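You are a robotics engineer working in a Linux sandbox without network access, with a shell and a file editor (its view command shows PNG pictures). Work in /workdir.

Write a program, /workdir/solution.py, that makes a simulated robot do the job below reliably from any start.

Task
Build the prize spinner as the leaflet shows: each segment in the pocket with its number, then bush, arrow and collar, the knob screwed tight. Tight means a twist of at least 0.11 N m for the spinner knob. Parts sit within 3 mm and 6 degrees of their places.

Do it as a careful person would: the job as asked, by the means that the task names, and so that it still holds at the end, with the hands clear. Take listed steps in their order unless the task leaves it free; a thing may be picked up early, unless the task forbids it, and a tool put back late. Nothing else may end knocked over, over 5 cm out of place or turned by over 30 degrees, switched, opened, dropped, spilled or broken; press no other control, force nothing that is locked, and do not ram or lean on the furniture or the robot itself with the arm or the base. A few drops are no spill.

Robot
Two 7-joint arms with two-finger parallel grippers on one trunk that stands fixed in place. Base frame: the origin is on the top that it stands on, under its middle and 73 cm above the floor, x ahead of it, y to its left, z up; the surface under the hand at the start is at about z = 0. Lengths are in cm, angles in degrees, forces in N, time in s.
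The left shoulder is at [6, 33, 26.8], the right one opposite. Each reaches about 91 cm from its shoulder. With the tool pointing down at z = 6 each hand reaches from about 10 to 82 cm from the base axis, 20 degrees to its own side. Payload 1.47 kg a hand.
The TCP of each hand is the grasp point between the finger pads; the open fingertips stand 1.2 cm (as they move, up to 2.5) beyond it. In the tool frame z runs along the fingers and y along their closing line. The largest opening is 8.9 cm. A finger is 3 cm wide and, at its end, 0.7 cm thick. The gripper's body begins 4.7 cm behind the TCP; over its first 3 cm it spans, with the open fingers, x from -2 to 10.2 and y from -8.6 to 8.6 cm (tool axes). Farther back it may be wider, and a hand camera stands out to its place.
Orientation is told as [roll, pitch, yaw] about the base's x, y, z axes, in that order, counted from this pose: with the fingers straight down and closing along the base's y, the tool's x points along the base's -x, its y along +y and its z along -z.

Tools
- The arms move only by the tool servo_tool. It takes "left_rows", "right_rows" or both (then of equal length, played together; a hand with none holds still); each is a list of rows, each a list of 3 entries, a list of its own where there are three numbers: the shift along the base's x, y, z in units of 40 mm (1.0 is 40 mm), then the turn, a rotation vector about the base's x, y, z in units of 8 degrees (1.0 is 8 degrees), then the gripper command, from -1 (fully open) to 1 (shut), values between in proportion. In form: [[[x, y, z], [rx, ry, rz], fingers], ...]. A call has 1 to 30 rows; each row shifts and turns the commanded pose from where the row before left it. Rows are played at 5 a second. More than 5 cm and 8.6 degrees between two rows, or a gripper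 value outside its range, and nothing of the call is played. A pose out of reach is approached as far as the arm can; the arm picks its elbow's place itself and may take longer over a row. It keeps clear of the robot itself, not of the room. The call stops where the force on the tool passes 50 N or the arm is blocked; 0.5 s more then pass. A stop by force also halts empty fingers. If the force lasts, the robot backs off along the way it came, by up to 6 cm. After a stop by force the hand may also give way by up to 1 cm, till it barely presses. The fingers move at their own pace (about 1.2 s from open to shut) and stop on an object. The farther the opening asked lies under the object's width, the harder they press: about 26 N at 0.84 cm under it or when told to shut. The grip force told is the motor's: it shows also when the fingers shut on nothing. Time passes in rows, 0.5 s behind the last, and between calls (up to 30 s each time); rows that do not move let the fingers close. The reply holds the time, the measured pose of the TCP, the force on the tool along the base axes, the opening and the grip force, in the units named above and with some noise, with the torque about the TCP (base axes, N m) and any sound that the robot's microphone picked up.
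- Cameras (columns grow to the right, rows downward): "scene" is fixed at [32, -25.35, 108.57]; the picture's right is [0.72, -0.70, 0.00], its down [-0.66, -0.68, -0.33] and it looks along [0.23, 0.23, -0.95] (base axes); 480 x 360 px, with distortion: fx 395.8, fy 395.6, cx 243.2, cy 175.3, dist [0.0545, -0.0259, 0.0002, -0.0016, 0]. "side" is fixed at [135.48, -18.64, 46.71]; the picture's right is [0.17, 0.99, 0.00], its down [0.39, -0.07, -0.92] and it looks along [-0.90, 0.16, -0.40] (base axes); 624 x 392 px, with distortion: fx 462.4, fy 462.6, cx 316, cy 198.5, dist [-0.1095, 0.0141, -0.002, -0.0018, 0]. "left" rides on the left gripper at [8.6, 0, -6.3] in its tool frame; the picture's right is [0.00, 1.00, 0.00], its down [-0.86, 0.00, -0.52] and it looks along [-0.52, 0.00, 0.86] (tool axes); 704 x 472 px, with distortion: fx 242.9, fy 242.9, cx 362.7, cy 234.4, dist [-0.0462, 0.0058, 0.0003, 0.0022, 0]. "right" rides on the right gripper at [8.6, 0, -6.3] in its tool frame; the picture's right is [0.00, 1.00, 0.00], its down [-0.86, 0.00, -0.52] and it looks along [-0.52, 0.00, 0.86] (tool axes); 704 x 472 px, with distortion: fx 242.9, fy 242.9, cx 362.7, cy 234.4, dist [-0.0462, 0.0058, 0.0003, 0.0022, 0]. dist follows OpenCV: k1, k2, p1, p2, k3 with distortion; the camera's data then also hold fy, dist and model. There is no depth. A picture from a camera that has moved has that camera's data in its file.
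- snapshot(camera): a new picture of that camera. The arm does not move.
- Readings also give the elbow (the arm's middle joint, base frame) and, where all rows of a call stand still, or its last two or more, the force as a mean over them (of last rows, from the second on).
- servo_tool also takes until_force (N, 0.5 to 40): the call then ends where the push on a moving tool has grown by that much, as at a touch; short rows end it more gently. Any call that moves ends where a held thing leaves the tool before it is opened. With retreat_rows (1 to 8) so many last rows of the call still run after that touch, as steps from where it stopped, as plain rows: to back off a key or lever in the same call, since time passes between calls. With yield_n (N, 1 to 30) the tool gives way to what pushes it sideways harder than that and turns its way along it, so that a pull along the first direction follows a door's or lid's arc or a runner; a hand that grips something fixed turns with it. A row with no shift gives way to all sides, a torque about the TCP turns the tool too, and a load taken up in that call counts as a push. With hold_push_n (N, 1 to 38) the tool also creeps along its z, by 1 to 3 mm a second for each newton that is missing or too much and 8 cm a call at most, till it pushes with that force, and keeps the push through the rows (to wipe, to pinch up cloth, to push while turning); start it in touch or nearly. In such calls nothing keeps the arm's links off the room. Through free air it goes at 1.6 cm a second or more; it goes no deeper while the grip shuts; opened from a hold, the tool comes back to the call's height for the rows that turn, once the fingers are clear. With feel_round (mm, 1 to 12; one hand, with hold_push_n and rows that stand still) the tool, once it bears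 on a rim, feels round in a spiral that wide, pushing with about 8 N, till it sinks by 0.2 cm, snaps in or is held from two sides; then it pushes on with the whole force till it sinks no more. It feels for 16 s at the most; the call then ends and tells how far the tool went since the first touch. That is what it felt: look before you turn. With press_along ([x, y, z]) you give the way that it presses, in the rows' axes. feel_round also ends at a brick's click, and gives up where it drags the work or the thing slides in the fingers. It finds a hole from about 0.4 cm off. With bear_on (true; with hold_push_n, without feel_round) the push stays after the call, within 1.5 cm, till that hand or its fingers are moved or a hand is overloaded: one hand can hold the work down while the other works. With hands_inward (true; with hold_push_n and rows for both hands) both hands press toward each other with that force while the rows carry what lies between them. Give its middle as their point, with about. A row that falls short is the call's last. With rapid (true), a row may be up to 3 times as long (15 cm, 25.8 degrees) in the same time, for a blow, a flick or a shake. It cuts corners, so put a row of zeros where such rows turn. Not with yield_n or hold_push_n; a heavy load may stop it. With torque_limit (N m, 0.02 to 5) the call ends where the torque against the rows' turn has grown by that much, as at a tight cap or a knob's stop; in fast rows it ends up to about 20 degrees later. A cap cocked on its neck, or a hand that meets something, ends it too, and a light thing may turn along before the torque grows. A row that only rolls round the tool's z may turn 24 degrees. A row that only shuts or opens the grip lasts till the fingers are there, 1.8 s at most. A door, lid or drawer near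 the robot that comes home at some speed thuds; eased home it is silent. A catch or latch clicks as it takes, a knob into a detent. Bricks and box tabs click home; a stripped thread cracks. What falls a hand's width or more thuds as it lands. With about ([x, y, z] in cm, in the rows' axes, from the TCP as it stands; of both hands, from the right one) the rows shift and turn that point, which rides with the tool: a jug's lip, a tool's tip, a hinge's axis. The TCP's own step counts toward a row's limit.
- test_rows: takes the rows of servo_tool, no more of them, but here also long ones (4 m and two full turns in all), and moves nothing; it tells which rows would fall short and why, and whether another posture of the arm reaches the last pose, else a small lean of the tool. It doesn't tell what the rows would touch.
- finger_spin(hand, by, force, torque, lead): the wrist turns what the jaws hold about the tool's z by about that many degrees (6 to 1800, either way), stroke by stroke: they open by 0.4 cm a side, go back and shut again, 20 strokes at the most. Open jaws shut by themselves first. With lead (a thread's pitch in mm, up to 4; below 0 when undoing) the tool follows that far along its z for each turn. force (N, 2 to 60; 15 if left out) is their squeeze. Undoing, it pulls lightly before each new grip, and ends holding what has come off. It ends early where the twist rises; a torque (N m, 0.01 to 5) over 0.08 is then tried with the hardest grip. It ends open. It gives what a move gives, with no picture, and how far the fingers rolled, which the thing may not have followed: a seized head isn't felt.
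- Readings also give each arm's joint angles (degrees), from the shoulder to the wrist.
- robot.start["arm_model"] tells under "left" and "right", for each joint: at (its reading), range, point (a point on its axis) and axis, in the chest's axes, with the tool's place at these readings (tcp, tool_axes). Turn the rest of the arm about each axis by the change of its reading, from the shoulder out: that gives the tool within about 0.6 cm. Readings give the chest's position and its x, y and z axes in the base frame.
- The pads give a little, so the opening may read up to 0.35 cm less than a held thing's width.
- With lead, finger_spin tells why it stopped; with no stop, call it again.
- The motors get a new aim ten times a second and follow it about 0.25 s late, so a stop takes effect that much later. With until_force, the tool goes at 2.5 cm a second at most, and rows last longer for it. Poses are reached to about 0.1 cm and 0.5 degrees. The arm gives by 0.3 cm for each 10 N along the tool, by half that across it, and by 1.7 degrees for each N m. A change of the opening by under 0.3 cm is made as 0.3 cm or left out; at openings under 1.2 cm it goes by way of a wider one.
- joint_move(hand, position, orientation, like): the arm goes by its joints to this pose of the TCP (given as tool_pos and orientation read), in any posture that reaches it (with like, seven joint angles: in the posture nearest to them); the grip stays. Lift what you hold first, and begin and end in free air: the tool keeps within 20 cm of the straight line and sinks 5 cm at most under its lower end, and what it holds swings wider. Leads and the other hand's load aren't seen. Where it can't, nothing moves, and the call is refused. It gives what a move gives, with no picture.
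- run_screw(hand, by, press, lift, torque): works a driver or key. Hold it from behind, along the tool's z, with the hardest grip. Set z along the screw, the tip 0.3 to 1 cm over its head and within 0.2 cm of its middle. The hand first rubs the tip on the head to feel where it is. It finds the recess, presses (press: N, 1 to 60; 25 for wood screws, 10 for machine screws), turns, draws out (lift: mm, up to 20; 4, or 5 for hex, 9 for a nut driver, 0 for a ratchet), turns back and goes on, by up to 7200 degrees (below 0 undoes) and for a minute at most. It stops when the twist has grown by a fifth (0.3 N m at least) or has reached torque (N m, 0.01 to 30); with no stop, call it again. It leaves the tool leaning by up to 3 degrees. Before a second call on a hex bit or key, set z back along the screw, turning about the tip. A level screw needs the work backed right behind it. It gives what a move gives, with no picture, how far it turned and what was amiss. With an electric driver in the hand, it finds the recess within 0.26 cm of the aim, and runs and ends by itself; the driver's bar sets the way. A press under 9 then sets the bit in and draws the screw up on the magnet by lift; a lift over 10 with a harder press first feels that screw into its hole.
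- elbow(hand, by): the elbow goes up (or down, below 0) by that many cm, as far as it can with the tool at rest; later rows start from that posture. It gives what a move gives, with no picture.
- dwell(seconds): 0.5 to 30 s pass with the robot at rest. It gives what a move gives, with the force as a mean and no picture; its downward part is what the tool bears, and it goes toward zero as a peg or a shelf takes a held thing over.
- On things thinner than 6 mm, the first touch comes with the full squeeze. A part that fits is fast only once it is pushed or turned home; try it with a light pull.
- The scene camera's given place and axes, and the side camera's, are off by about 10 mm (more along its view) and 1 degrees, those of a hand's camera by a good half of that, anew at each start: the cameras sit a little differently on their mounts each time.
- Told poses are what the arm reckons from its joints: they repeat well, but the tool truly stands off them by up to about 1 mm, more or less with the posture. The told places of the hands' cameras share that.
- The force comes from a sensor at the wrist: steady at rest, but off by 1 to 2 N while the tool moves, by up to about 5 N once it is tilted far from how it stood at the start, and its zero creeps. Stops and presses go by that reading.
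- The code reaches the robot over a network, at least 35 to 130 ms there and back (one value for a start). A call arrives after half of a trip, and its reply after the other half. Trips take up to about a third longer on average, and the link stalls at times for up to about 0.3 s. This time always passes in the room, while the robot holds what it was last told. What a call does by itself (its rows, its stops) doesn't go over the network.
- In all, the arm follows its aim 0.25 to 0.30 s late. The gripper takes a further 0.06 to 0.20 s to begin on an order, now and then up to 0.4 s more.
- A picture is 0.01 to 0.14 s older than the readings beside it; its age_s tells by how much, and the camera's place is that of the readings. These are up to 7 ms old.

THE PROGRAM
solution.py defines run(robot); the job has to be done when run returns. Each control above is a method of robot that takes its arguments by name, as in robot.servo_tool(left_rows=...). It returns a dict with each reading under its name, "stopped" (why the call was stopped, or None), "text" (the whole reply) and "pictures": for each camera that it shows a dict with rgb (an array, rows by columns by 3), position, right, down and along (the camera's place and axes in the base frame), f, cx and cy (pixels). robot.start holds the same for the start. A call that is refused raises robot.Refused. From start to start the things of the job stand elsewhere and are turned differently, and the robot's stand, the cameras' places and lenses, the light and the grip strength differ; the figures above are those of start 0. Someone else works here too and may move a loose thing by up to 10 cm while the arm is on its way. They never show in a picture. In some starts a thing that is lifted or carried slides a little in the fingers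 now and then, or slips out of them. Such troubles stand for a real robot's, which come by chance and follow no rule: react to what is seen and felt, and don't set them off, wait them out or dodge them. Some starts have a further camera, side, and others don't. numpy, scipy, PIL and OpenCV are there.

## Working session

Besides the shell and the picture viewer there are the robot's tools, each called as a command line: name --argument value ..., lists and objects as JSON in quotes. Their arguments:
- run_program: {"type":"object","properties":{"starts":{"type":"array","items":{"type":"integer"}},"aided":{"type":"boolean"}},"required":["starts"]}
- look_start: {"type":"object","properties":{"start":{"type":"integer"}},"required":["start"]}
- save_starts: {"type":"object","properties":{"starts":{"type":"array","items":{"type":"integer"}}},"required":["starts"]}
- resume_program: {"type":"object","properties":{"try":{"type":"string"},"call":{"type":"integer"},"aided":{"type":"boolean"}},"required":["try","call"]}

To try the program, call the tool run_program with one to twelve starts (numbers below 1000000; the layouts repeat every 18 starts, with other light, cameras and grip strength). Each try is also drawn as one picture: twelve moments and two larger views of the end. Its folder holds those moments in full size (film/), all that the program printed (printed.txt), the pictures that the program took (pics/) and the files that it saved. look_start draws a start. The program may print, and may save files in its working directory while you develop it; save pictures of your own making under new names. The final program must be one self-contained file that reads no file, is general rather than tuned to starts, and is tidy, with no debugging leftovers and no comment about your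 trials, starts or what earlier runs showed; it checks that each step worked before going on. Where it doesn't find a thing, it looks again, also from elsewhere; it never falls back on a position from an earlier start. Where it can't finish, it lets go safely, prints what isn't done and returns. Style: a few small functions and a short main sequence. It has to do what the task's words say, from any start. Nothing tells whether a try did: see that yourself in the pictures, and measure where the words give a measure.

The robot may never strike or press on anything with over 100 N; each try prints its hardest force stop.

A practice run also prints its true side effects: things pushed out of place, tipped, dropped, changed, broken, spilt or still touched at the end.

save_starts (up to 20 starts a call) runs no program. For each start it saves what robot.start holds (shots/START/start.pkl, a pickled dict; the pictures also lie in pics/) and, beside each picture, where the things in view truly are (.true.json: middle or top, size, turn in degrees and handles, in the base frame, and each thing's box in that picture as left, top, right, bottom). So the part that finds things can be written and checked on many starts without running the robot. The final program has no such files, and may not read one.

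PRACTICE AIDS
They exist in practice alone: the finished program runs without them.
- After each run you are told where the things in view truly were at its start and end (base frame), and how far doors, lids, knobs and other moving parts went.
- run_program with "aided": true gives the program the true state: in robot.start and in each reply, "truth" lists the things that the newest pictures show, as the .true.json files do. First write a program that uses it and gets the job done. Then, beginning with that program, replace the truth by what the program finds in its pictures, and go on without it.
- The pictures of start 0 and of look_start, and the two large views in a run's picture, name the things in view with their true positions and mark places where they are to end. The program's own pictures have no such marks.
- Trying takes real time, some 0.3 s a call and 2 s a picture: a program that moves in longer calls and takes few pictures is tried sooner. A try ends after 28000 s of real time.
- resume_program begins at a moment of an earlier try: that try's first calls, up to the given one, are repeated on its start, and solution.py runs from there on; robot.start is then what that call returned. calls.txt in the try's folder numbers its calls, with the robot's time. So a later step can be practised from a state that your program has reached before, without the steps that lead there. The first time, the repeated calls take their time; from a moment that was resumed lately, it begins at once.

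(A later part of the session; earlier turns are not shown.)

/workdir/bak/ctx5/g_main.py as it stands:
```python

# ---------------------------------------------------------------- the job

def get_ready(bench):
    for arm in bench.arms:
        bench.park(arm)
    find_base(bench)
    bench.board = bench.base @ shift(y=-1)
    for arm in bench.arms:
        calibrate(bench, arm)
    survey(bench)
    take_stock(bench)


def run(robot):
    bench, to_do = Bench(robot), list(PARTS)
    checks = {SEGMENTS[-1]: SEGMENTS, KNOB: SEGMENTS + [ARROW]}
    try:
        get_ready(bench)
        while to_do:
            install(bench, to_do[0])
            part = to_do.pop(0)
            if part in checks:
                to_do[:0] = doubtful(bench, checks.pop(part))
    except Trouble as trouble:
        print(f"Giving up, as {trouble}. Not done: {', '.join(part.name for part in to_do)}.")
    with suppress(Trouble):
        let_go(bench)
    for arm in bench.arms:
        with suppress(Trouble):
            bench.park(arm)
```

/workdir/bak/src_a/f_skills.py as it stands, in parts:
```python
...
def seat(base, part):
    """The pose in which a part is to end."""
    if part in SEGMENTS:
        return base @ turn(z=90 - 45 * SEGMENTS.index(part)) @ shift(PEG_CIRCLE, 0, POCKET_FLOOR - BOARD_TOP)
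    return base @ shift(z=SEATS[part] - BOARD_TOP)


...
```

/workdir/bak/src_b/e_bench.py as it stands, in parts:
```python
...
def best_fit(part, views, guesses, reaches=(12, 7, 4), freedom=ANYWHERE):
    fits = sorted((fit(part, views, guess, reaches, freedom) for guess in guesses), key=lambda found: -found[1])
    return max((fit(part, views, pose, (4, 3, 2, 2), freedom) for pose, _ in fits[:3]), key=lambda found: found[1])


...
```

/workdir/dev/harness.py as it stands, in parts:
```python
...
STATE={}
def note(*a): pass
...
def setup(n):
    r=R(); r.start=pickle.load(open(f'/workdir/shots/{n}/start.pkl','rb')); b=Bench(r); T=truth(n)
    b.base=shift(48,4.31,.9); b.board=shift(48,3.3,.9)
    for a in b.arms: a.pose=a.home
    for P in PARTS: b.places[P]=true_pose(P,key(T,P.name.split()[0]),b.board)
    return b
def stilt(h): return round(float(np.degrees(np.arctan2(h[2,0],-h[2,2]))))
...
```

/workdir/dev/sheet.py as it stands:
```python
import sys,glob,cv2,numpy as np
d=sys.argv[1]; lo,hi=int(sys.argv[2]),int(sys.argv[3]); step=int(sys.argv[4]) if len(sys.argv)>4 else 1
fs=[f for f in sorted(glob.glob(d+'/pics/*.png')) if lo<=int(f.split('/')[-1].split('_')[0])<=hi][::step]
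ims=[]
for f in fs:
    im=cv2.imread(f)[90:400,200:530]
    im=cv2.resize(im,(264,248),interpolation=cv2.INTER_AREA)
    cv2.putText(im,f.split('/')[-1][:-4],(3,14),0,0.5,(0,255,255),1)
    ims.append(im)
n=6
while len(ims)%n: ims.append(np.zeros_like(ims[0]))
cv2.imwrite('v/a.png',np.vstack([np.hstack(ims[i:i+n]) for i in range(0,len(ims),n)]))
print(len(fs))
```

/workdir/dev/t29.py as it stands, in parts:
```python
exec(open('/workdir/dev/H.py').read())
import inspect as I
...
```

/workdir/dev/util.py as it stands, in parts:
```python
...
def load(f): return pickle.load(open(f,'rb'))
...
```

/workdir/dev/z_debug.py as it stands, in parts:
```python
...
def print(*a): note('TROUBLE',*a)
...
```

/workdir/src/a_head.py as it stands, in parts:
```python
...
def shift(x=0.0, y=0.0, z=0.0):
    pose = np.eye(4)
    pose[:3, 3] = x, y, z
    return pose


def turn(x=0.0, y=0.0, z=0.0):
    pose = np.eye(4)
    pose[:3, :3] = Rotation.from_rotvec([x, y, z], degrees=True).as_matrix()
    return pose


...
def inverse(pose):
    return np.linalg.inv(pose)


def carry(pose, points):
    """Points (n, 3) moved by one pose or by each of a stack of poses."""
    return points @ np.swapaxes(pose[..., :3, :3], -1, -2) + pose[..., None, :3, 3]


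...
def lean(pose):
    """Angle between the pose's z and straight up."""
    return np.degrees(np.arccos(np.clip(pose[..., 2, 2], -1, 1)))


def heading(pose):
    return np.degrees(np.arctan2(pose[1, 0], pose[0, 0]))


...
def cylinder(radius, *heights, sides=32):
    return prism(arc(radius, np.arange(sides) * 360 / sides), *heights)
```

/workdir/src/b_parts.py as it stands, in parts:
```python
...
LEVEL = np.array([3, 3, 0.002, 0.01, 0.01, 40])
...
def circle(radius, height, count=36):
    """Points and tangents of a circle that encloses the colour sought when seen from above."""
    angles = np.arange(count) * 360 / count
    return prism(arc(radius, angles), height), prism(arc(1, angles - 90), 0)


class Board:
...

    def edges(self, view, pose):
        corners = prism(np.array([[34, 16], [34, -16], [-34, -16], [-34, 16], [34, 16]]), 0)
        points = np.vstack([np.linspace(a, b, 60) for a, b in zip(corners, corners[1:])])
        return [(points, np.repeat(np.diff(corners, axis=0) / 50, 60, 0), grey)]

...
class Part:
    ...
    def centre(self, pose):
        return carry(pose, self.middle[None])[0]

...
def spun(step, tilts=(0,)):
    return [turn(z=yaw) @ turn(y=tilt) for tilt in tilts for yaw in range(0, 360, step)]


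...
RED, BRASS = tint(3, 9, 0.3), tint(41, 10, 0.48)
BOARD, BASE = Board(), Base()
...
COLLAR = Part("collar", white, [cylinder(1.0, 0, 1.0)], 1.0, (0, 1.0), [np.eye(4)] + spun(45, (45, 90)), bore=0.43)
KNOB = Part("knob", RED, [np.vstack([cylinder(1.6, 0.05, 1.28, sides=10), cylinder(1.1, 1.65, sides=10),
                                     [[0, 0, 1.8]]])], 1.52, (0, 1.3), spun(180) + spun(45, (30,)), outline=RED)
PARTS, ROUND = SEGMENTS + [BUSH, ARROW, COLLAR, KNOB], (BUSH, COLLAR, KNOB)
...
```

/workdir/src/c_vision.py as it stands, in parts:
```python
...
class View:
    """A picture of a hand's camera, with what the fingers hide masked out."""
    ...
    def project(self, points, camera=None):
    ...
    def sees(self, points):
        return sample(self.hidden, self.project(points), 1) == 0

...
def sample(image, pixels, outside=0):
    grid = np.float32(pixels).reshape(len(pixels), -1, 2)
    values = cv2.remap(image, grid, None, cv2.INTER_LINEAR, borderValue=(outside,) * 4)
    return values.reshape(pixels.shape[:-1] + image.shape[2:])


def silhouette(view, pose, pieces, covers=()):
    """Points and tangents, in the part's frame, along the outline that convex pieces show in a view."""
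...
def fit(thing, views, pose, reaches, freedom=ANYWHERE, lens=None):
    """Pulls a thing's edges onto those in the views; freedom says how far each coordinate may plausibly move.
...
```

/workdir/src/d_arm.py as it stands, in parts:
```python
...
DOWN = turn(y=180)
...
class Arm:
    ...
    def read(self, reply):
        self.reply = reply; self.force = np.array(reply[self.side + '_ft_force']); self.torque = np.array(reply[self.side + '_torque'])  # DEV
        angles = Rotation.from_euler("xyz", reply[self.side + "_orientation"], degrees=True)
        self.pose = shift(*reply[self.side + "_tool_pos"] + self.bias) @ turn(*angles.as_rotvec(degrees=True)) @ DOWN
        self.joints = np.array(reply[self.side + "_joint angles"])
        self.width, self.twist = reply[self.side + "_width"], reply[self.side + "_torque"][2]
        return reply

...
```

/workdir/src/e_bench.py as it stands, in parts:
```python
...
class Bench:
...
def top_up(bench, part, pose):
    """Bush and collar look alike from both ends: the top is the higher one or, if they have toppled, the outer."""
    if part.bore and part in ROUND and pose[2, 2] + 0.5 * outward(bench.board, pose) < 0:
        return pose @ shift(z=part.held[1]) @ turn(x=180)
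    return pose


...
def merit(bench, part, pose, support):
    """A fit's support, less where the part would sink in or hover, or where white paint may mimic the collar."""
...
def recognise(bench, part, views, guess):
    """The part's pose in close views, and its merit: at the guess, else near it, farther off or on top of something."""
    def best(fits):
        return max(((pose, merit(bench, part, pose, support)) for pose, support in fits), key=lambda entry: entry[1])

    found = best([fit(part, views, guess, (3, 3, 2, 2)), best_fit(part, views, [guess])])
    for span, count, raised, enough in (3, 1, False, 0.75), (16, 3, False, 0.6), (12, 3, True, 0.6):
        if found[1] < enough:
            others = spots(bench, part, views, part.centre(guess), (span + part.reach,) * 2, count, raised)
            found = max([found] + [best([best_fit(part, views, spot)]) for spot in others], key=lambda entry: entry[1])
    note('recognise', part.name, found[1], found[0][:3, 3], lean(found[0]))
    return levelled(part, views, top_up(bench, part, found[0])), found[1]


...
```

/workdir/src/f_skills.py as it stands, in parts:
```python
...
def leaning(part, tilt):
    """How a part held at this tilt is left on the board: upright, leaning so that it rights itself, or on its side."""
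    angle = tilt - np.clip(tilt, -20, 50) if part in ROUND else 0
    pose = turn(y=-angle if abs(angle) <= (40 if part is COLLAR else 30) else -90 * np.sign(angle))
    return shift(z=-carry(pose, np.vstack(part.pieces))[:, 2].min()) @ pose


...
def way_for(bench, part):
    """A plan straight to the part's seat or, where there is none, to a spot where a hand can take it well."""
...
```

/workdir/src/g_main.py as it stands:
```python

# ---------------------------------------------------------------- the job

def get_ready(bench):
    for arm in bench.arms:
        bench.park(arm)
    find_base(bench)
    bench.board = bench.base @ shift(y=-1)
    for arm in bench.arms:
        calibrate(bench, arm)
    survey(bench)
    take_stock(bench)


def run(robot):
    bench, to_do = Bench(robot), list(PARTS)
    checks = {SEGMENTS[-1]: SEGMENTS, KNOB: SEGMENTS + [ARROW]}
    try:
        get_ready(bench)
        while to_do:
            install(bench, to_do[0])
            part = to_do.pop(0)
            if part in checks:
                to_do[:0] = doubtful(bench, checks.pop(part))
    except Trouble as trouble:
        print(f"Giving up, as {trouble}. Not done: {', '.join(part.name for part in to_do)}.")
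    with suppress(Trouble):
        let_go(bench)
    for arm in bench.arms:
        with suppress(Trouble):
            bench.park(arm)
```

View /workdir/v/a.png

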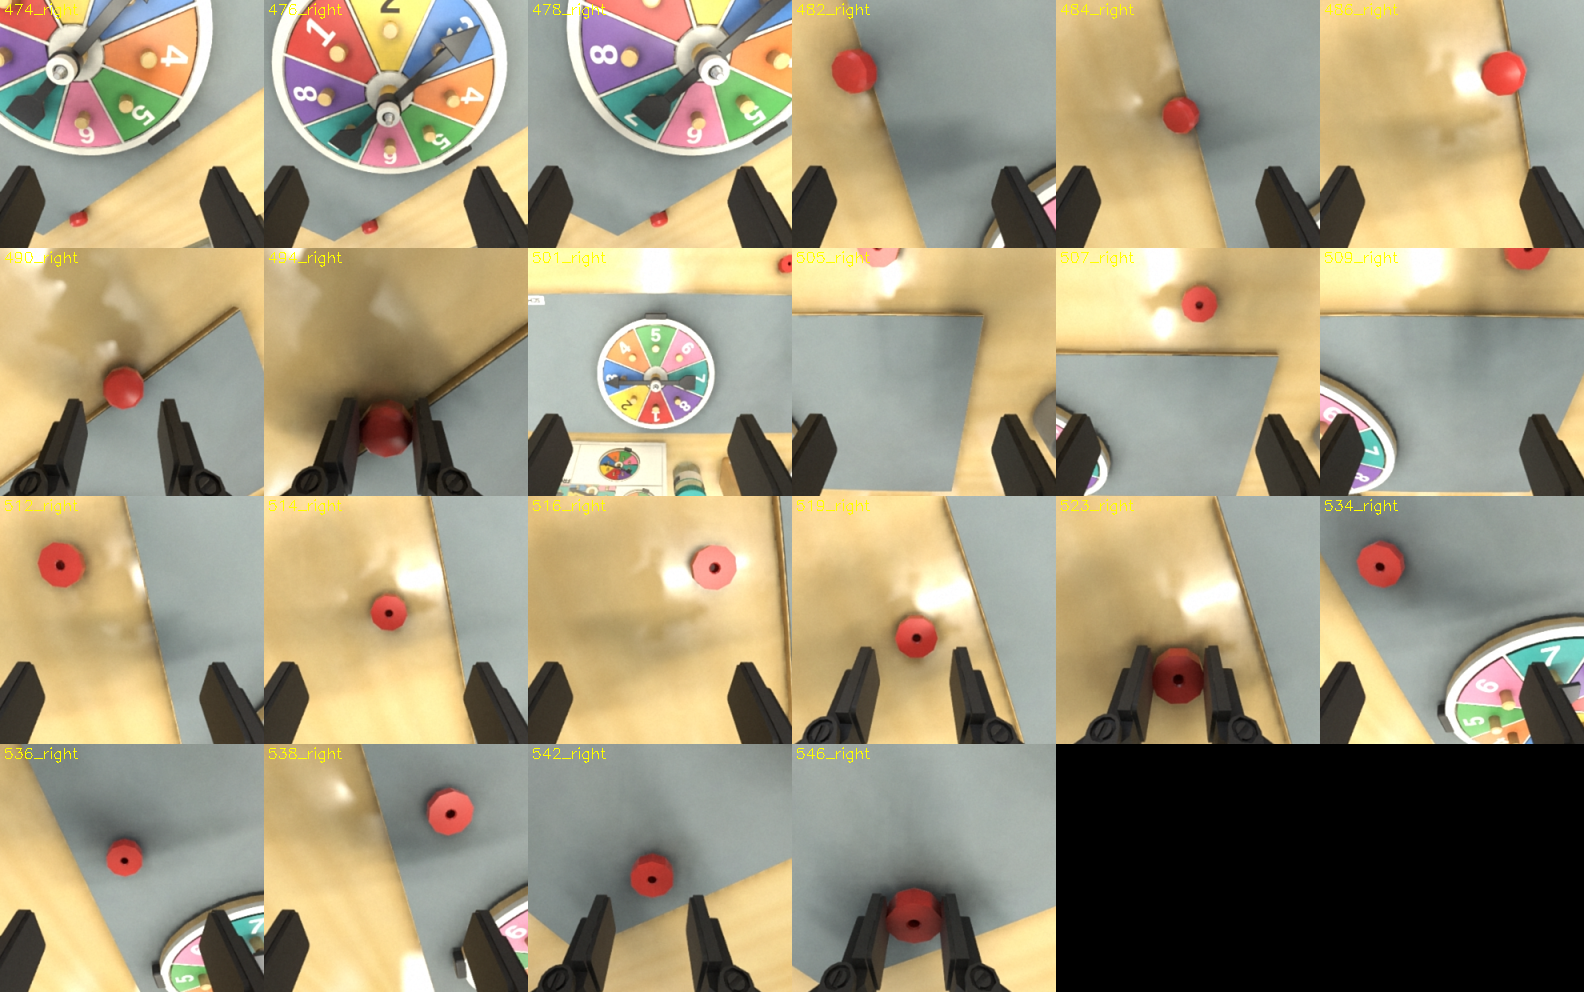

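```bash
cd /workdir && cat dev/H.py dev/harness.py dev/final.sh dev/build.sh dev/z_debug.py; grep -n "bore" src/*.py; grep -l "slipped" runs/*/printed.txt | head -30; grep -h "slipped" runs/*/printed.txt | sort | uniq -c
```

```text
exec(open('/workdir/dev/harness.py').read().split("if __name__")[0])
import re
np.set_printoptions(precision=2)
_C={}
def views_at(run,n,count):
    if run not in _C: _C.clear(); _C[run]=load(f'/workdir/runs/{run}/shots.pkl')
    sh=_C[run][n-count:n]
    return [View(dict(s['pic'],rgb=cv2.imdecode(s['pic']['rgb'],1)),s['lens'],s['gains'],s['width']) for s in sh], sh[-1]['truth']
def bench_at(T):
    b=setup(0); bt=T['prize spinner base']; b.base=shift(bt['centre'][0],bt['centre'][1]+.5,.9)
    for Q in PARTS: b.places[Q]=true_pose(Q,key(T,Q.name.split()[0]),b.board)
    return b
import sys,time,glob,json,pickle; sys.path.insert(0,'/workdir/dev')
from util import *
STATE={}
def note(*a): pass
exec(''.join(open(f).read() for f in sorted(glob.glob('/workdir/src/[a-f]*.py'))))
np.set_printoptions(precision=1,suppress=True,linewidth=170)
class R: pass
def truth(n):
    T={}
    for f in glob.glob(f'/workdir/shots/{n}/pics/*.true.json'):
        d=json.load(open(f)); d=d.get('things',d) if isinstance(d,dict) else d
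        for t in d: T[t['name']]=t
    return T
def key(T,name): return [v for k,v in T.items() if name in k.split()][0]
def true_pose(P,t,board):
    c=np.array(t['centre'],float); loc=(inverse(board)@shift(*c))[:2,3]; n=(loc/[34,16])**9; n/=np.linalg.norm(n)+1e-30
    Rt=turn(*(np.cross([0,0,1],[*n,0])*t['tilt']))
    if P is ARROW and t['tilt']<15: Rt=np.eye(4)
    off=[-.2,0,-1.1] if P in SEGMENTS else [-1.2,0,-.6] if P is ARROW else -P.middle
    return shift(*c)@Rt@turn(z=t['yaw']+(90 if P in SEGMENTS else 0))@shift(*off)
def setup(n):
    r=R(); r.start=pickle.load(open(f'/workdir/shots/{n}/start.pkl','rb')); b=Bench(r); T=truth(n)
    b.base=shift(48,4.31,.9); b.board=shift(48,3.3,.9)
    for a in b.arms: a.pose=a.home
    for P in PARTS: b.places[P]=true_pose(P,key(T,P.name.split()[0]),b.board)
    return b
def stilt(h): return round(float(np.degrees(np.arctan2(h[2,0],-h[2,2]))))
def solve(b,P):
    out=[]
    for k in range(4):
        try: direct,(arm,g,goal)=way_for(b,P)
        except Trouble as e: out.append('FAIL'); break
        out.append(f"{arm.side[0]}{stilt(g)}"+('' if direct else f"(w{stilt(b.places[P]@g)} l{lean(goal):.0f})")+f"/{STATE['cost']:.0f}")
        if direct: break
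        b.places[P]=goal if lean(goal)>60 else shift(*goal[:2,3],.9)@turn(z=heading(goal))
    b.places[P]=seat(b.base,P)
    return '>'.join(out)
if __name__=='__main__':
  for n in map(int,sys.argv[1:]) if sys.argv[1:] else range(18):
    b=setup(n); t0=time.time()
    print(n,' '.join(P.name[:3]+':'+solve(b,P) for P in PARTS),f'{time.time()-t0:.0f}s',flush=True)
#!/bin/sh
# final.sh : the clean single-file solution
cd /workdir; cat src/[a-g]*.py | grep -v '^ *note(\|# DEV$' > solution.py
python3 - <<'Q'
import ast,re,runpy,builtins,symtable
src=open('/workdir/solution.py').read(); tree=ast.parse(src); g=runpy.run_path('/workdir/solution.py')
def walk(t):
    for s in t.get_symbols():
        if t.get_name()!='top' and s.is_global() and s.is_referenced() and s.get_name() not in g and not hasattr(builtins,s.get_name()): print('UNDEFINED',s.get_name(),t.get_name())
        if t.get_type()=='function' and s.is_local() and not s.is_referenced() and s.get_name() not in('_','self','.0') and not any(s.get_name() in [x.get_name() for x in c.get_symbols()] for c in t.get_children()): print('unused',s.get_name(),t.get_name())
    for c in t.get_children(): walk(c)
walk(symtable.symtable(src,'s','exec'))
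for n in g:
    if not n.startswith('__') and n!='run' and len(re.findall(r'\b'+n+r'\b',src))<2: print('unused global',n)
for n in ast.walk(tree):
    if isinstance(n,ast.FunctionDef) and len(re.findall(r'\b'+n.name+r'\b',src))<2 and n.name!='run': print('unused def',n.name)
print(len(src.split('\n')),'lines;',[i+1 for i,l in enumerate(src.split('\n')) if len(l)>120])
Q
#!/bin/sh
# build.sh MAIN : development build with logging
cd /workdir; cat src/[a-f]*.py ${1:-src/g_main.py} dev/z_debug.py > solution.py; python3 -c "import ast;ast.parse(open('solution.py').read())"
mkdir -p /tmp/smoke && cd /tmp/smoke && python3 - <<'P'
import runpy,pickle,builtins,symtable
g=runpy.run_path('/workdir/solution.py')
def walk(t):
    for s in t.get_symbols():
        if t.get_name()!='top' and s.is_global() and s.is_referenced() and s.get_name() not in g and not hasattr(builtins,s.get_name()): print('UNDEFINED',s.get_name(),t.get_name())
    for c in t.get_children(): walk(c)
walk(symtable.symtable(open('/workdir/solution.py').read(),'s','exec'))
if 'note' in g: g['note']('x',1.234); g['print']('y')
P
import pickle,time,traceback
np.set_printoptions(precision=2,suppress=True,linewidth=200)
LOG=open('log.txt','w'); SHOTS=[]; STATE={'clock':0,'truth':{},'calls':0}
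def note(*a):
    LOG.write(' '.join([f"[{STATE['clock']:.0f}s #{STATE['calls']} p{len(SHOTS)}]"]+[str(round(float(x),2) if isinstance(x,(float,np.floating)) else x) for x in a])+'\n'); LOG.flush()
def brief(name):
    t=STATE['truth'].get(name); return t and (t['centre'],t['yaw'],t['tilt'])
def true_of(part):
    t=[v for k,v in STATE['truth'].items() if part.name.split()[0] in k.split() and 'spinner' in k]; return t[0] if t else None
def in_tool(arm):
    t=true_of(arm.part); return t and (carry(inverse(arm.pose),np.array([t['centre']]))[0].round(1).tolist(),t['tilt'])
_stock=take_stock
def take_stock(bench):
    _stock(bench)
    for p in PARTS:
        t=true_of(p)
        if t and (p not in bench.places or np.linalg.norm(p.centre(bench.places[p])-t['centre'])>1.8): note('STOCK wrong',p.name,t['centre'],bench.places.get(p,np.eye(4))[:3,3])
class Spy:
    def __init__(s,robot): s.r=robot; s.start=robot.start; s.Refused=robot.Refused; s.take(robot.start)
    def take(s,r):
        STATE['clock']=r.get('clock',STATE['clock']); t=r.get('truth') or []
        for x in (t.get('things',t) if isinstance(t,dict) else t): STATE['truth'][x['name']]=x
    def __getattr__(s,n):
        def call(**k):
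            STATE['calls']+=1; r=getattr(s.r,n)(**k); s.take(r)
            if r.get('stopped') and 'until_force' not in k: note('STOP',n,r['stopped'])
            for key in r:
                if 'sound' in key and r[key]: note('SOUND',n,r[key])
            if n=='snapshot': STATE['pic']=r['pictures'][k['camera']]
            return r
        return call
def print(*a): note('TROUBLE',*a)
_look=Arm.look
def look(self):
    v=_look(self); p=dict(STATE['pic']); p['rgb']=cv2.imencode('.png',p['rgb'])[1]
    SHOTS.append(dict(pic=p,lens=self.lens,gains=self.gains,width=self.width,side=self.side,truth=dict(STATE['truth'])))
    if OFFS: note('off',self.side,self.pose[:3,3],round(heading(self.pose)),v.tool[:3,3]-self.pose[:3,3],turn_between(self.pose,v.tool))
    return v
OFFS=False
Arm.look=look
_run=run
def run(robot):
    try: _run(Spy(robot))
    except Exception: note(traceback.format_exc())
    finally: note('end',[(k.split()[0 if 'segment' in k else -1],*brief(k)) for k in STATE['truth'] if 'spinner' in k]); pickle.dump(SHOTS,open('shots.pkl','wb'))
src/b_parts.py:87:    bore: float = 0.0
src/b_parts.py:121:        if self.bore and abs(eye[2]) > 0.35 * np.linalg.norm(eye):
src/b_parts.py:126:            points, tangents = circle(self.bore, self.held[1] * (side > 0), 24)
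src/b_parts.py:148:            bore=0.45, outline=vivid)
src/b_parts.py:153:             bore=0.42, play=0.8)
src/b_parts.py:154:COLLAR = Part("collar", white, [cylinder(1.0, 0, 1.0)], 1.0, (0, 1.0), [np.eye(4)] + spun(45, (45, 90)), bore=0.43)
src/c_vision.py:170:    if part.bore and lean(rest) < 1:
src/c_vision.py:171:        cv2.circle(mask, (half, half), int(part.bore / cell), 0, -1)
src/e_bench.py:147:    if part.bore and part in ROUND and pose[2, 2] + 0.5 * outward(bench.board, pose) < 0:
src/f_skills.py:211:        if part.bore and 0.4 < gap < entered:
runs/030_start203/printed.txt
      1 the knob slipped out of the fingers; trying again
```

```bash
cd /workdir && cat dev/x5.py; cat dev/t23.py | head -60; cat runs/030_start203/pics/512_right.json; ls runs/ | tail -50 | tr '\n' ' '
```

```text
def run(robot):
    global TIGHT
    TIGHT=0.3
    arm=Arm(robot,'right') if robot.start['right_tool_pos'][2]<20 else Arm(robot,'left'); arm.opening=arm.width
    nip_up(arm)
exec(open('/workdir/dev/harness.py').read().split("if __name__")[0])
import re
def vw(s): return View(s['pic'],s['lens'],s['gains'],s['width'])
for f in sorted(glob.glob('/workdir/runs/019*/log.txt')+glob.glob('/workdir/runs/021*/log.txt')):
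    run=f.split('/')[3]; S=load(f.replace('log.txt','shots.pkl')); out=[]
    for l in open(f):
        m=re.search(r'p(\d+)\] seated (bush|arrow|collar)',l)
        if not m: continue
        n=int(m[1]); sh=S[n-3:n]
        if any(s['pic']['rgb'].ndim==3 for s in sh): continue
        for s in sh: s['pic']['rgb']=cv2.imdecode(s['pic']['rgb'],1)
        T=sh[-1]['truth']; b=setup(0); bt=T['prize spinner base']; b.base=shift(bt['centre'][0]-.05,bt['centre'][1]+.5,.9)
        for Q in PARTS: b.places[Q]=true_pose(Q,key(T,Q.name.split()[0]),b.board)
        P0=[p for p in PARTS if p.name==m[2]][0]
        if key(T,'knob')['centre'][2]>5: continue
        for P in P0,PARTS[PARTS.index(P0)+1]:
            V=[vw(s) for s in sh]; g=seat(b.base,P); mask_stack(b,V,P,g); p,w=recognise(b,P,V,g)
            out.append(f"{P.name}{'' if P is P0 else '(absent)'}:{w:.2f}"+('' if on_spindle(b,p) else f'@{P.centre(p)}'))
    print(run,*out)
{"position": [23.69, -13.58, 16.3], "right": [0.2528, 0.9675, -0.0039], "down": [0.9286, -0.2414, 0.2819], "along": [0.2717, -0.0748, -0.9595], "f": 242.9, "cx": 362.7, "cy": 234.4, "fy": 242.9, "dist": [-0.0462, 0.0058, 0.0003, 0.0022, 0], "model": "radial", "age_s": 0.023}013_start40 013_start48 013_start49 013_start51 014_start36 014_start51 015_start37 015_start40 015_start49 015_start51 016_start49 017_start51 018_start51 019_start37 019_start49 020_start49 021_start56 021_start59 021_start60 021_start61 022_start62 022_start63 022_start64 022_start68 022_start70 022_start77 023_start63 024_start75 024_start80 024_start83 024_start84 024_start89 024_start90 025_start92 025_start94 026_start83 027_start100 027_start102 027_start104 027_start105 027_start96 027_start97 028_start97 029_start97 030_start200 030_start201 030_start202 030_start203 030_start204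 030_start205 
```

```bash
cd /workdir && grep -h "slipped" runs/0{19,21,22,24,25,27}*/log.txt -H | cut -c1-140; ls runs/*/shots.pkl | wc -l; grep -c "" runs/027_start96/log.txt; grep -n -i "knob" runs/027_start96/log.txt | cut -c1-220; sed -n 75,160p src/b_parts.py | grep -n "note\|DEV"; grep -n "note(" src/e_bench.py src/f_skills.py | cut -c1-170
```

```text
runs/027_start102/log.txt:[218s #170 p48] TROUBLE the orange segment slipped out of the fingers; trying again
runs/027_start102/log.txt:[481s #380 p109] TROUBLE the bush slipped out of the fingers; trying again
49
237
187:[561s #428 p126] recognise knob 0.92 [ 15.41 -12.54   0.76] 1.7
188:[561s #428 p126] plan knob right False tilt 20 [-0.06 -0.02  3.11] [27.11 -7.59  0.83] 0.0
193:[591s #451 p131] recognise knob 0.93 [27.23 -7.64  0.78] 1.07
194:[591s #451 p131] plan knob right True tilt 0 [-0.    0.    2.74] [47.94  4.35  7.45] 0.0
203:[643s #477 p138] recognise knob 0.91 [47.97  4.33  7.86] 1.32
205:[643s #477 p138] seated knob [-0.01 -0.04  0.35] [ 0.78 -1.24 14.88]
208:[729s #493 p142] recognise knob 0.89 [47.96  4.33  7.59] 0.88
210:[729s #493 p142] seated knob [-0.   -0.03  0.09] [ 0.57 -0.79 15.92]
215:[811s #517 p146] recognise knob 0.9 [47.94  4.33  7.4 ] 0.63
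217:[811s #517 p146] seated knob [-0.02 -0.03 -0.12] [ 0.62  0.07 20.08]
237:[821s #525 p148] end [('red', [48.1, 11.1, 3.4], 0.0, 0), ('yellow', [52.8, 9.1, 3.4], -46.0, 0), ('blue', [54.9, 4.2, 3.4], -90.0, 0), ('orange', [52.8, -0.5, 3.4], -135.0, 0), ('green', [48.0, -2.5, 3.4], -180.0, 0
src/e_bench.py:72:        note('find_base', support, pose[:3, 3], heading(pose))
src/e_bench.py:81:    note('   base', support, pose[:3, 3], turn_between(np.eye(4), pose))
src/e_bench.py:188:    note('recognise', part.name, found[1], found[0][:3, 3], lean(found[0]))
src/f_skills.py:95:    note('pre', support, pose[:3, 3] - bench.places[part][:3, 3])
src/f_skills.py:111:    note('picked', arm.width, support, arm.hold[:3, 3], inverse(grasp)[:3, 3], turn_between(inverse(grasp), arm.hold), 'TRUE', in_tool(arm))
src/f_skills.py:135:    note('align', first, support, 'hold change', (inverse(view.tool) @ pose)[:3, 3] - arm.hold[:3, 3], turn_between(arm.hold, inverse(view.tool) @ pos
src/f_skills.py:153:        note('   miss', target[:2, 3] - pose[:2, 3], turn_between(pose, target))
src/f_skills.py:164:        note('lower', arm.pose[2, 3] - end[2, 3], arm.force, arm.torque, bool(arm.reply['stopped']))
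src/f_skills.py:213:            note('FEEL', arm.reply['stopped'], arm.pose[:3, 3] - end[:3, 3], arm.reply['text'][-330:].replace('\n', '; '))
src/f_skills.py:226:    note('seated', part.name, (inverse(target) @ pose)[:3, 3], turn_between(target, pose))
src/f_skills.py:246:        note('overall', part.name, support)
src/f_skills.py:269:    note('plan', part.name, arm.side, bool(direct), 'tilt', round(lean(grasp @ DOWN)), grasp[:3, 3], goal[:3, 3], lean(goal))
src/f_skills.py:285:    note('screw', arm.reply['text'][arm.reply['text'].find('fingers rolled'):].replace('\n', '; '), arm.pose[:3, 3], arm.joints, brief('spinner knob')
src/f_skills.py:297:        note('NIP', arm.twist - slack, slack, arm.force, brief('spinner knob'), brief('prize spinner base'))
```

```bash
cd /workdir && cp -r src bak/src_final1 && python3 - <<'E'
import re
p='src/b_parts.py'; s=open(p).read()
s=s.replace("""    bore: float = 0.0
""","""    bore: float = 0.0
    socket: float = 0.0
""")
s=s.replace("""    def edges(self, view, pose):
        found = [(*silhouette(view, pose, self.pieces, self.covers), self.outline, self.wall)]
        eye = carry(inverse(pose), view.camera[None, :3, 3])[0]
""","""    def turned_over(self, pose):
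        return pose @ shift(z=self.held[1]) @ turn(x=180)

    def edges(self, view, pose):
        found = [(*silhouette(view, pose, self.pieces, self.covers), self.outline, self.wall)]
        eye = carry(inverse(pose), view.camera[None, :3, 3])[0]
        if self.socket and eye[2] < -0.35 * np.linalg.norm(eye):
            found.append((*circle(self.socket, 0.05, 24), bright))
""")
s=s.replace("""[[0, 0, 1.8]]])], 1.52, (0, 1.3), spun(180) + spun(45, (30,)), outline=RED)""",
"""[[0, 0, 1.8]]])], 1.52, (0, 1.3), spun(180) + spun(45, (30, 90, 160)),
            socket=0.33, outline=RED)""")
open(p,'w').write(s)
p='src/e_bench.py'; s=open(p).read()
s=s.replace("""        return pose @ shift(z=part.held[1]) @ turn(x=180)
""","""        return part.turned_over(pose)
""")
s=s.replace("""    found = best([fit(part, views, guess, (3, 3, 2, 2)), best_fit(part, views, [guess])])
""","""    found = best([fit(part, views, guess, (3, 3, 2, 2)), best_fit(part, views, [guess])])
""")
open(p,'w').write(s)
E
sed -n 175,192p src/e_bench.py; ls runs/030_start203/pics | grep png | head -24 | tr '\n' ' '
cat > dev/P.py <<'E'
exec(open('/workdir/dev/H.py').read())
def pic(run,n):
    f=glob.glob(f'/workdir/runs/{run}/pics/{n:03d}_*.png')[0]
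    d=json.load(open(f[:-3]+'json')); d['rgb']=cv2.imread(f)[...,::-1].copy(); return d
def numbers(run,side): return sorted(int(f.split('/')[-1].split('_')[0]) for f in glob.glob(f'/workdir/runs/{run}/pics/*_{side}.png'))
def calib(run,side='right'):
    ns=[n for n in numbers(run,side) if n>0]; ns=ns[1:5] if side=='right' else ns[:4]
    V=[View(pic(run,n),np.eye(4),np.ones(3),8.9) for n in ns]
    base,sup=fit(BASE,V,shift(48,4.31,.9),(24,16,12,8,6,4,3,2,2),LEVEL,np.eye(4))
    lens=inverse(V[0].told)@V[0].camera; ring=carry(base,cylinder(14.2,0,sides=90))
    cast=np.median(np.vstack([sample(v.rgb,v.project(ring))[v.sees(ring)] for v in V]),0)
    return lens,cast.mean()/cast,sup
def draw(V,P,poses,name='a',half=45,zoom=4):
    rows=[]
    for pose in poses:
        row=[]
        for v in V:
            c=v.project(P.centre(pose)[None])[0].astype(int); im=np.pad(np.clip(v.rgb,0,255).astype(np.uint8)[...,::-1],((half,half),(half,half),(0,0)))
            im=cv2.resize(im[c[1]:c[1]+2*half,c[0]:c[0]+2*half],None,fx=zoom,fy=zoom,interpolation=cv2.INTER_CUBIC)
            for e in P.edges(v,pose):
                for q in v.project(carry(pose,e[0])): cv2.circle(im,tuple(((q-c+half+.5)*zoom).astype(int)),1,(0,255,0),-1)
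            row.append(im)
        rows.append(np.hstack(row))
    return np.vstack(rows)
E
cat > dev/k1.py <<'E'
exec(open('/workdir/dev/P.py').read())
run='030_start203'; lens,g,s=calib(run); print(s)
b=setup(5); ims=[]
for ns,c in ((482,484,486),(24.7,-13.7,1.5)),((512,514,516),None),((534,536,538),None),((555,558,560),None),((576,578,580),None):
    V=[View(pic(run,n),lens,g,8.9) for n in ns]
    aim=np.mean([v.camera[:3,3]+v.camera[:3,:3]@[0,-.24,.97]*15 for v in V],0)
    guess=shift(aim[0],aim[1],.9)
    p,w=recognise(b,KNOB,V,guess); q,s2=best_fit(KNOB,V,[KNOB.turned_over(p)])
    print(ns,KNOB.centre(p),round(lean(p)),round(w,2),'| other',KNOB.centre(q),round(lean(q)),round(merit(b,KNOB,q,s2),2))
    ims.append(np.hstack([draw(V,KNOB,[p],half=36,zoom=3),draw(V,KNOB,[q],half=36,zoom=3)]))
cv2.imwrite('/workdir/v/a.png',np.vstack(ims))
E
python3 dev/k1.py
```

```text
    return support - max(abs(gap) - 0.2, 0) / 2 - mimicry * (2 if radii.min() < 12.4 else 1)


def recognise(bench, part, views, guess):
    """The part's pose in close views, and its merit: at the guess, else near it, farther off or on top of something."""
    def best(fits):
        return max(((pose, merit(bench, part, pose, support)) for pose, support in fits), key=lambda entry: entry[1])

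    found = best([fit(part, views, guess, (3, 3, 2, 2)), best_fit(part, views, [guess])])
    for span, count, raised, enough in (3, 1, False, 0.75), (16, 3, False, 0.6), (12, 3, True, 0.6):
        if found[1] < enough:
            others = spots(bench, part, views, part.centre(guess), (span + part.reach,) * 2, count, raised)
            found = max([found] + [best([best_fit(part, views, spot)]) for spot in others], key=lambda entry: entry[1])
    note('recognise', part.name, found[1], found[0][:3, 3], lean(found[0]))
    return levelled(part, views, top_up(bench, part, found[0])), found[1]


def mask_stack(bench, views, part, pose):
000_left.png 000_right.png 000_scene.png 000_side.png 009_right.png 013_right.png 017_right.png 020_right.png 024_right.png 027_right.png 034_left.png 037_left.png 040_left.png 043_left.png 047_left.png 051_left.png 054_left.png 060_right.png 064_right.png 071_left.png 075_left.png 080_left.png 085_left.png 090_left.png 0.8970602690817716
(482, 484, 486) [ 24.8  -13.58   1.32] 21 0.89 | other [ 24.81 -13.41   0.88] 159 0.56
(512, 514, 516) [ 23.23 -18.2    0.91] 173 0.8 | other [ 23.17 -18.17   1.39] 6 0.69
(534, 536, 538) [27.28 -7.61  2.35] 1 0.75 | other [27.29 -7.6   1.84] 177 0.86
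(555, 558, 560) [27.03 -7.52  2.31] 1 0.75 | other [27.02 -7.55  1.8 ] 176 0.83
(576, 578, 580) [27.12 -7.5   2.33] 1 0.74 | other [27.11 -7.52  1.83] 176 0.83
```

View /workdir/v/a.png

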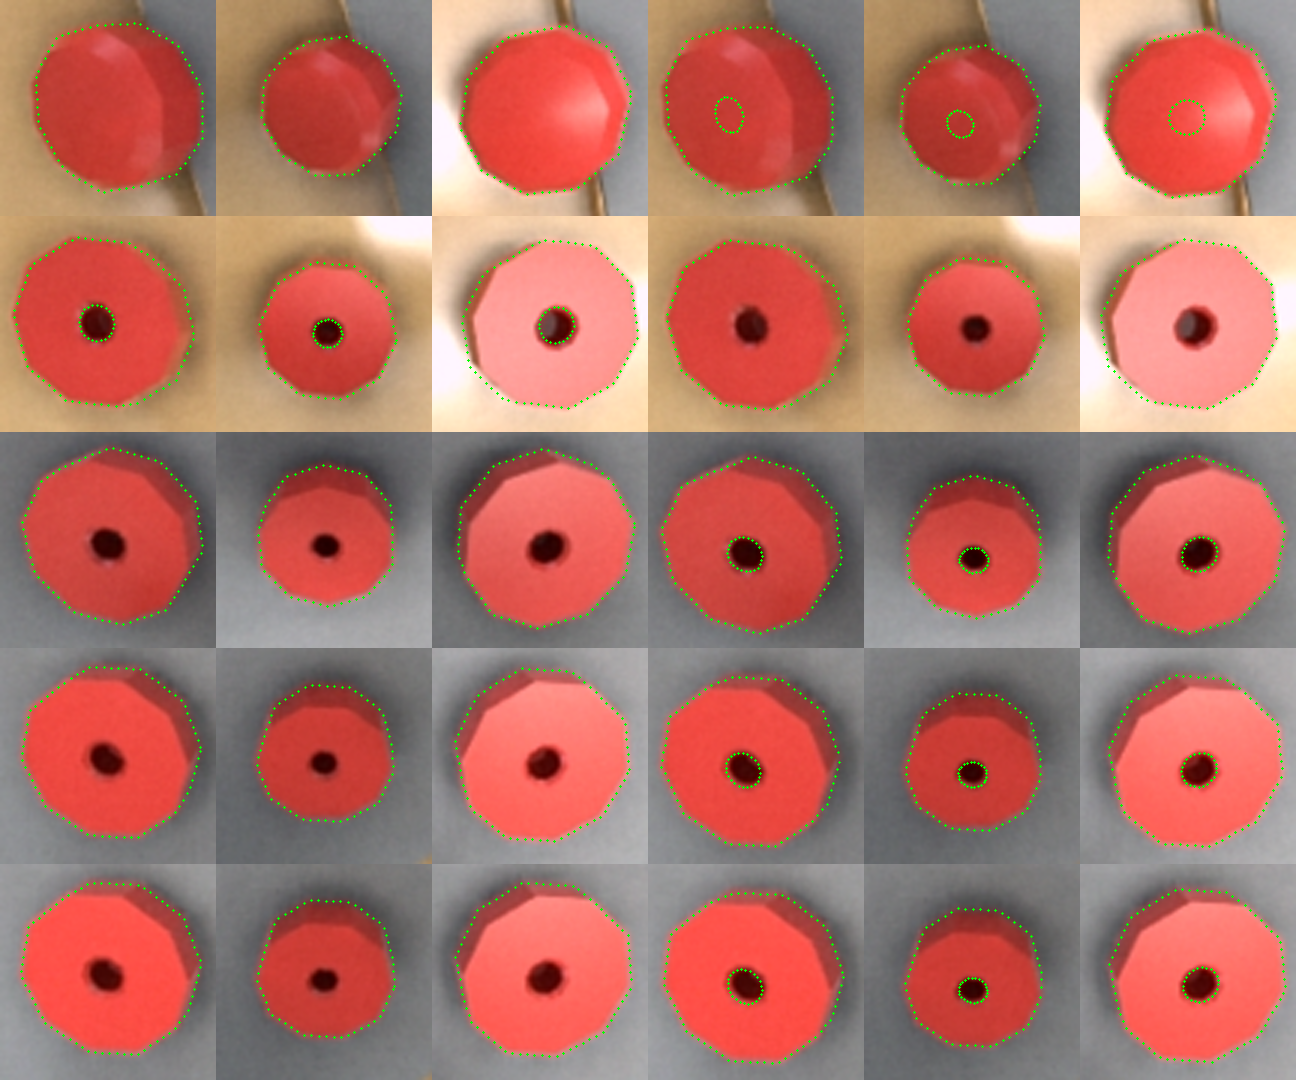

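```bash
cd /workdir && python3 - <<'E'
p='src/e_bench.py'; s=open(p).read()
s=s.replace("""    note('recognise', part.name""","""    if part.socket:
        flipped = best([best_fit(part, views, [part.turned_over(found[0])])])
        found = max(found, flipped, key=lambda entry: entry[1] - 0.05 * entry[0][2, 2])
    note('recognise', part.name""")
open(p,'w').write(s)
p='src/f_skills.py'; s=open(p).read()
old="""    pose = turn(y=-angle if abs(angle) <= (40 if part is COLLAR else 30) else -90 * np.sign(angle))
"""
assert old in s
s=s.replace(old,"""    if abs(angle) > (40 if part is COLLAR else 30):
        angle = np.sign(angle) * np.clip(abs(angle), 90, 100)
    pose = turn(y=-angle)
""")
open(p,'w').write(s)
E
cat > dev/k2.py <<'E'
exec(open('/workdir/dev/harness.py').read().split("if __name__")[0])
def rest(P,xy,floor,R):
    p=R.copy(); z=carry(p,np.vstack(P.pieces))[:,2].min(); return shift(*xy,floor-z)@p
b=setup(5)
for P in PARTS[:-1]: b.places[P]=seat(b.base,P)
for xy,fl in ((27,-7.6),.9),((23,-18.2),0),((25,-14.8),0),((12,-8),0),((16,-11),.9),((33,-2),.9),((36,-14.8),0),((63,0),.9),((18,10),.9),((53,-2),2.9):
    out=[]
    for R in turn(x=180),turn(z=30)@turn(x=160),turn(y=90),turn(z=90)@turn(y=90),turn(z=200)@turn(y=90):
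        b.places[KNOB]=rest(KNOB,xy,fl,R); o=[]
        for k in range(5):
            try: direct,(arm,g,goal)=way_for(b,KNOB)
            except Trouble as e: o.append('FAIL'); break
            if direct: break
            o.append(f"{arm.side[0]}({stilt(turn(z=-heading(b.places[KNOB]@g@DOWN))@b.places[KNOB]@g)}>{stilt(turn(z=-heading(goal@g@DOWN))@goal@g)} l{lean(goal):.0f})/{STATE['cost']:.0f}")
            if lean(goal)>60:
                ax=goal[:2,2]; b.places[KNOB]=rest(KNOB,goal[:2,3],.9,turn(z=np.degrees(np.arctan2(ax[1],ax[0])))@turn(y=90))
            else: b.places[KNOB]=shift(*goal[:2,3],.9)@turn(z=heading(goal))
        out.append(' '.join(o))
    print(xy,' | '.join(out),flush=True)
E
python3 dev/k2.py
```

```text
(27, -7.6) r(-40>50 l90)/35 r(-30>50 l10)/13 | r(-40>30 l90)/31 r(-30>50 l10)/13 | r(-20>50 l20)/15 | r(-30>50 l10)/13 | r(-10>50 l30)/18
(23, -18.2) r(-30>50 l100)/36 r(-30>50 l10)/13 | r(-31>40 l90)/33 r(-30>50 l10)/13 | r(-30>50 l10)/13 | r(-30>50 l10)/14 | l(-10>50 l30)/26
(25, -14.8) r(-30>50 l100)/37 r(-30>50 l10)/13 | r(-30>40 l90)/33 r(-30>50 l10)/13 | r(-10>50 l30)/17 | r(50>-20 l20)/17 | l(-10>50 l30)/24
(12, -8) r(-30>50 l100)/37 r(-30>50 l10)/13 | l(-40>30 l90)/38 l(-30>50 l10)/16 | r(50>-20 l20)/17 | FAIL | r(20>20 l90)/31 r(-30>50 l10)/13
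(16, -11) r(-40>50 l90)/36 r(-30>50 l10)/13 | r(-41>30 l90)/32 r(-30>50 l10)/13 | r(-30>50 l10)/13 | r(-30>50 l10)/15 | r(10>10 l90)/30 r(-30>50 l10)/14
(33, -2) r(-40>50 l90)/35 r(-30>50 l10)/13 | l(-30>40 l90)/32 l(-30>50 l10)/15 | r(-20>50 l20)/16 | r(-20>50 l20)/14 | r(-30>50 l10)/15
(36, -14.8) r(-30>50 l100)/36 r(-30>50 l10)/13 | r(-30>40 l90)/32 r(-30>50 l10)/13 | r(-10>50 l30)/17 | r(-10>50 l30)/17 | r(-10>50 l30)/18
(63, 0) l(-30>50 l100)/36 r(60>-20 l10)/13 | r(-30>40 l90)/31 r(-10>50 l30)/16 | r(-10>50 l30)/16 | l(50>-20 l20)/18 | l(50>-20 l20)/17
(18, 10) l(-30>50 l100)/37 l(0>0 l90)/27 l(-30>50 l10)/15 | l(-30>40 l90)/32 l(0>0 l90)/27 l(-30>50 l10)/15 | l(-30>50 l10)/14 | r(-10>50 l30)/21 | l(10>10 l90)/29 l(-30>50 l10)/15
(53, -2) l(-40>50 l90)/33 r(60>-20 l10)/13 | r(-40>30 l90)/30 r(-30>50 l10)/12 | r(-10>50 l30)/16 | r(-20>50 l20)/16 | l(50>-20 l20)/16
```

```bash
cd /workdir && dev/build.sh && echo built
```

```text
built
```

resume_program --try "030_start203" --call 454 --aided true

```text
start 203: the program ran to its end; ended at 1767 s after 746 calls; force stops 4, the hardest at 56 N; side effects: none; picture: runs/031_start203/film.png
truly, at the start (base frame, cm): red spinner segment middle [66.5, 13.6, 2.0], turned 6.0 degrees; yellow spinner segment middle [29.5, 2.0, 2.0], turned -8.0 degrees; blue spinner segment middle [81.3, 13.7, 2.0], turned -96.0 degrees; orange spinner segment middle [12.6, -3.2, 1.7], turned -154.0 degrees; green spinner segment middle [66.5, 2.1, 2.0], turned -5.0 degrees; pink spinner segment middle [29.5, 13.5, 2.0], turned 8.0 degrees; teal spinner segment middle [15.9, 12.4, 2.0], turned 5.0 degrees; purple spinner segment middle [82.4, 2.9, 1.9], turned 10.0 degrees; spinner bush middle [32.0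, -7.7, 2.0], turned 0.0 degrees; spinner arrow middle [71.3, -13.5, 1.6], turned -99.0 degrees; spinner collar middle [21.6, -8.2, 1.4], turned 142.0 degrees; spinner knob middle [24.7, -13.7, 1.5], turned 30.0 degrees; favour jar lid middle [40.0, 31.5, 8.1], turned -180.0 degrees; favour jar middle [40.0, 31.5, 4.3], turned -180.0 degrees; kraft party bag middle [24.0, 31.5, 5.9]; prize spinner base middle [48.0, 3.8, 4.7], turned 0.0 degrees
truly, at the end (base frame, cm): red spinner segment middle [51.8, 3.1, 3.4], turned 28.0 degrees; yellow spinner segment middle [57.0, 3.7, 3.4], turned -18.0 degrees; blue spinner segment middle [61.0, 0.4, 3.4], turned -62.0 degrees; orange spinner segment middle [61.4, -4.9, 3.4], turned -107.0 degrees; green spinner segment middle [58.2, -9.0, 3.4], turned -152.0 degrees; pink spinner segment middle [52.9, -9.4, 3.4], turned 163.0 degrees; teal spinner segment middle [48.9, -6.1, 3.4], turned 118.0 degrees; purple spinner segment middle [48.4, -0.9, 3.4], turned 72.0 degrees; spinner bush middle [54.9, -2.8, 4.0], turned 30.0 degrees; spinner arrow middle [56.0, -2.3, 5.8], turned 28.0 degrees; spinner collar middle [54.9, -2.8, 7.0], turned 173.0 degrees; spinner knob middle [54.9, -2.9, 8.5], turned -79.0 degrees; favour jar lid middle [40.0, 31.5, 8.1], turned -180.0 degrees; kraft party bag middle [24.0, 31.5, 5.9]; favour jar middle [40.0, 31.5, 4.3], turned -180.0 degrees
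truly, parts that move: second chair seat turns from 0 (shut) to 360 (open) degrees: 0 at the start, 0 to 0 on the way, 0 at the end
```

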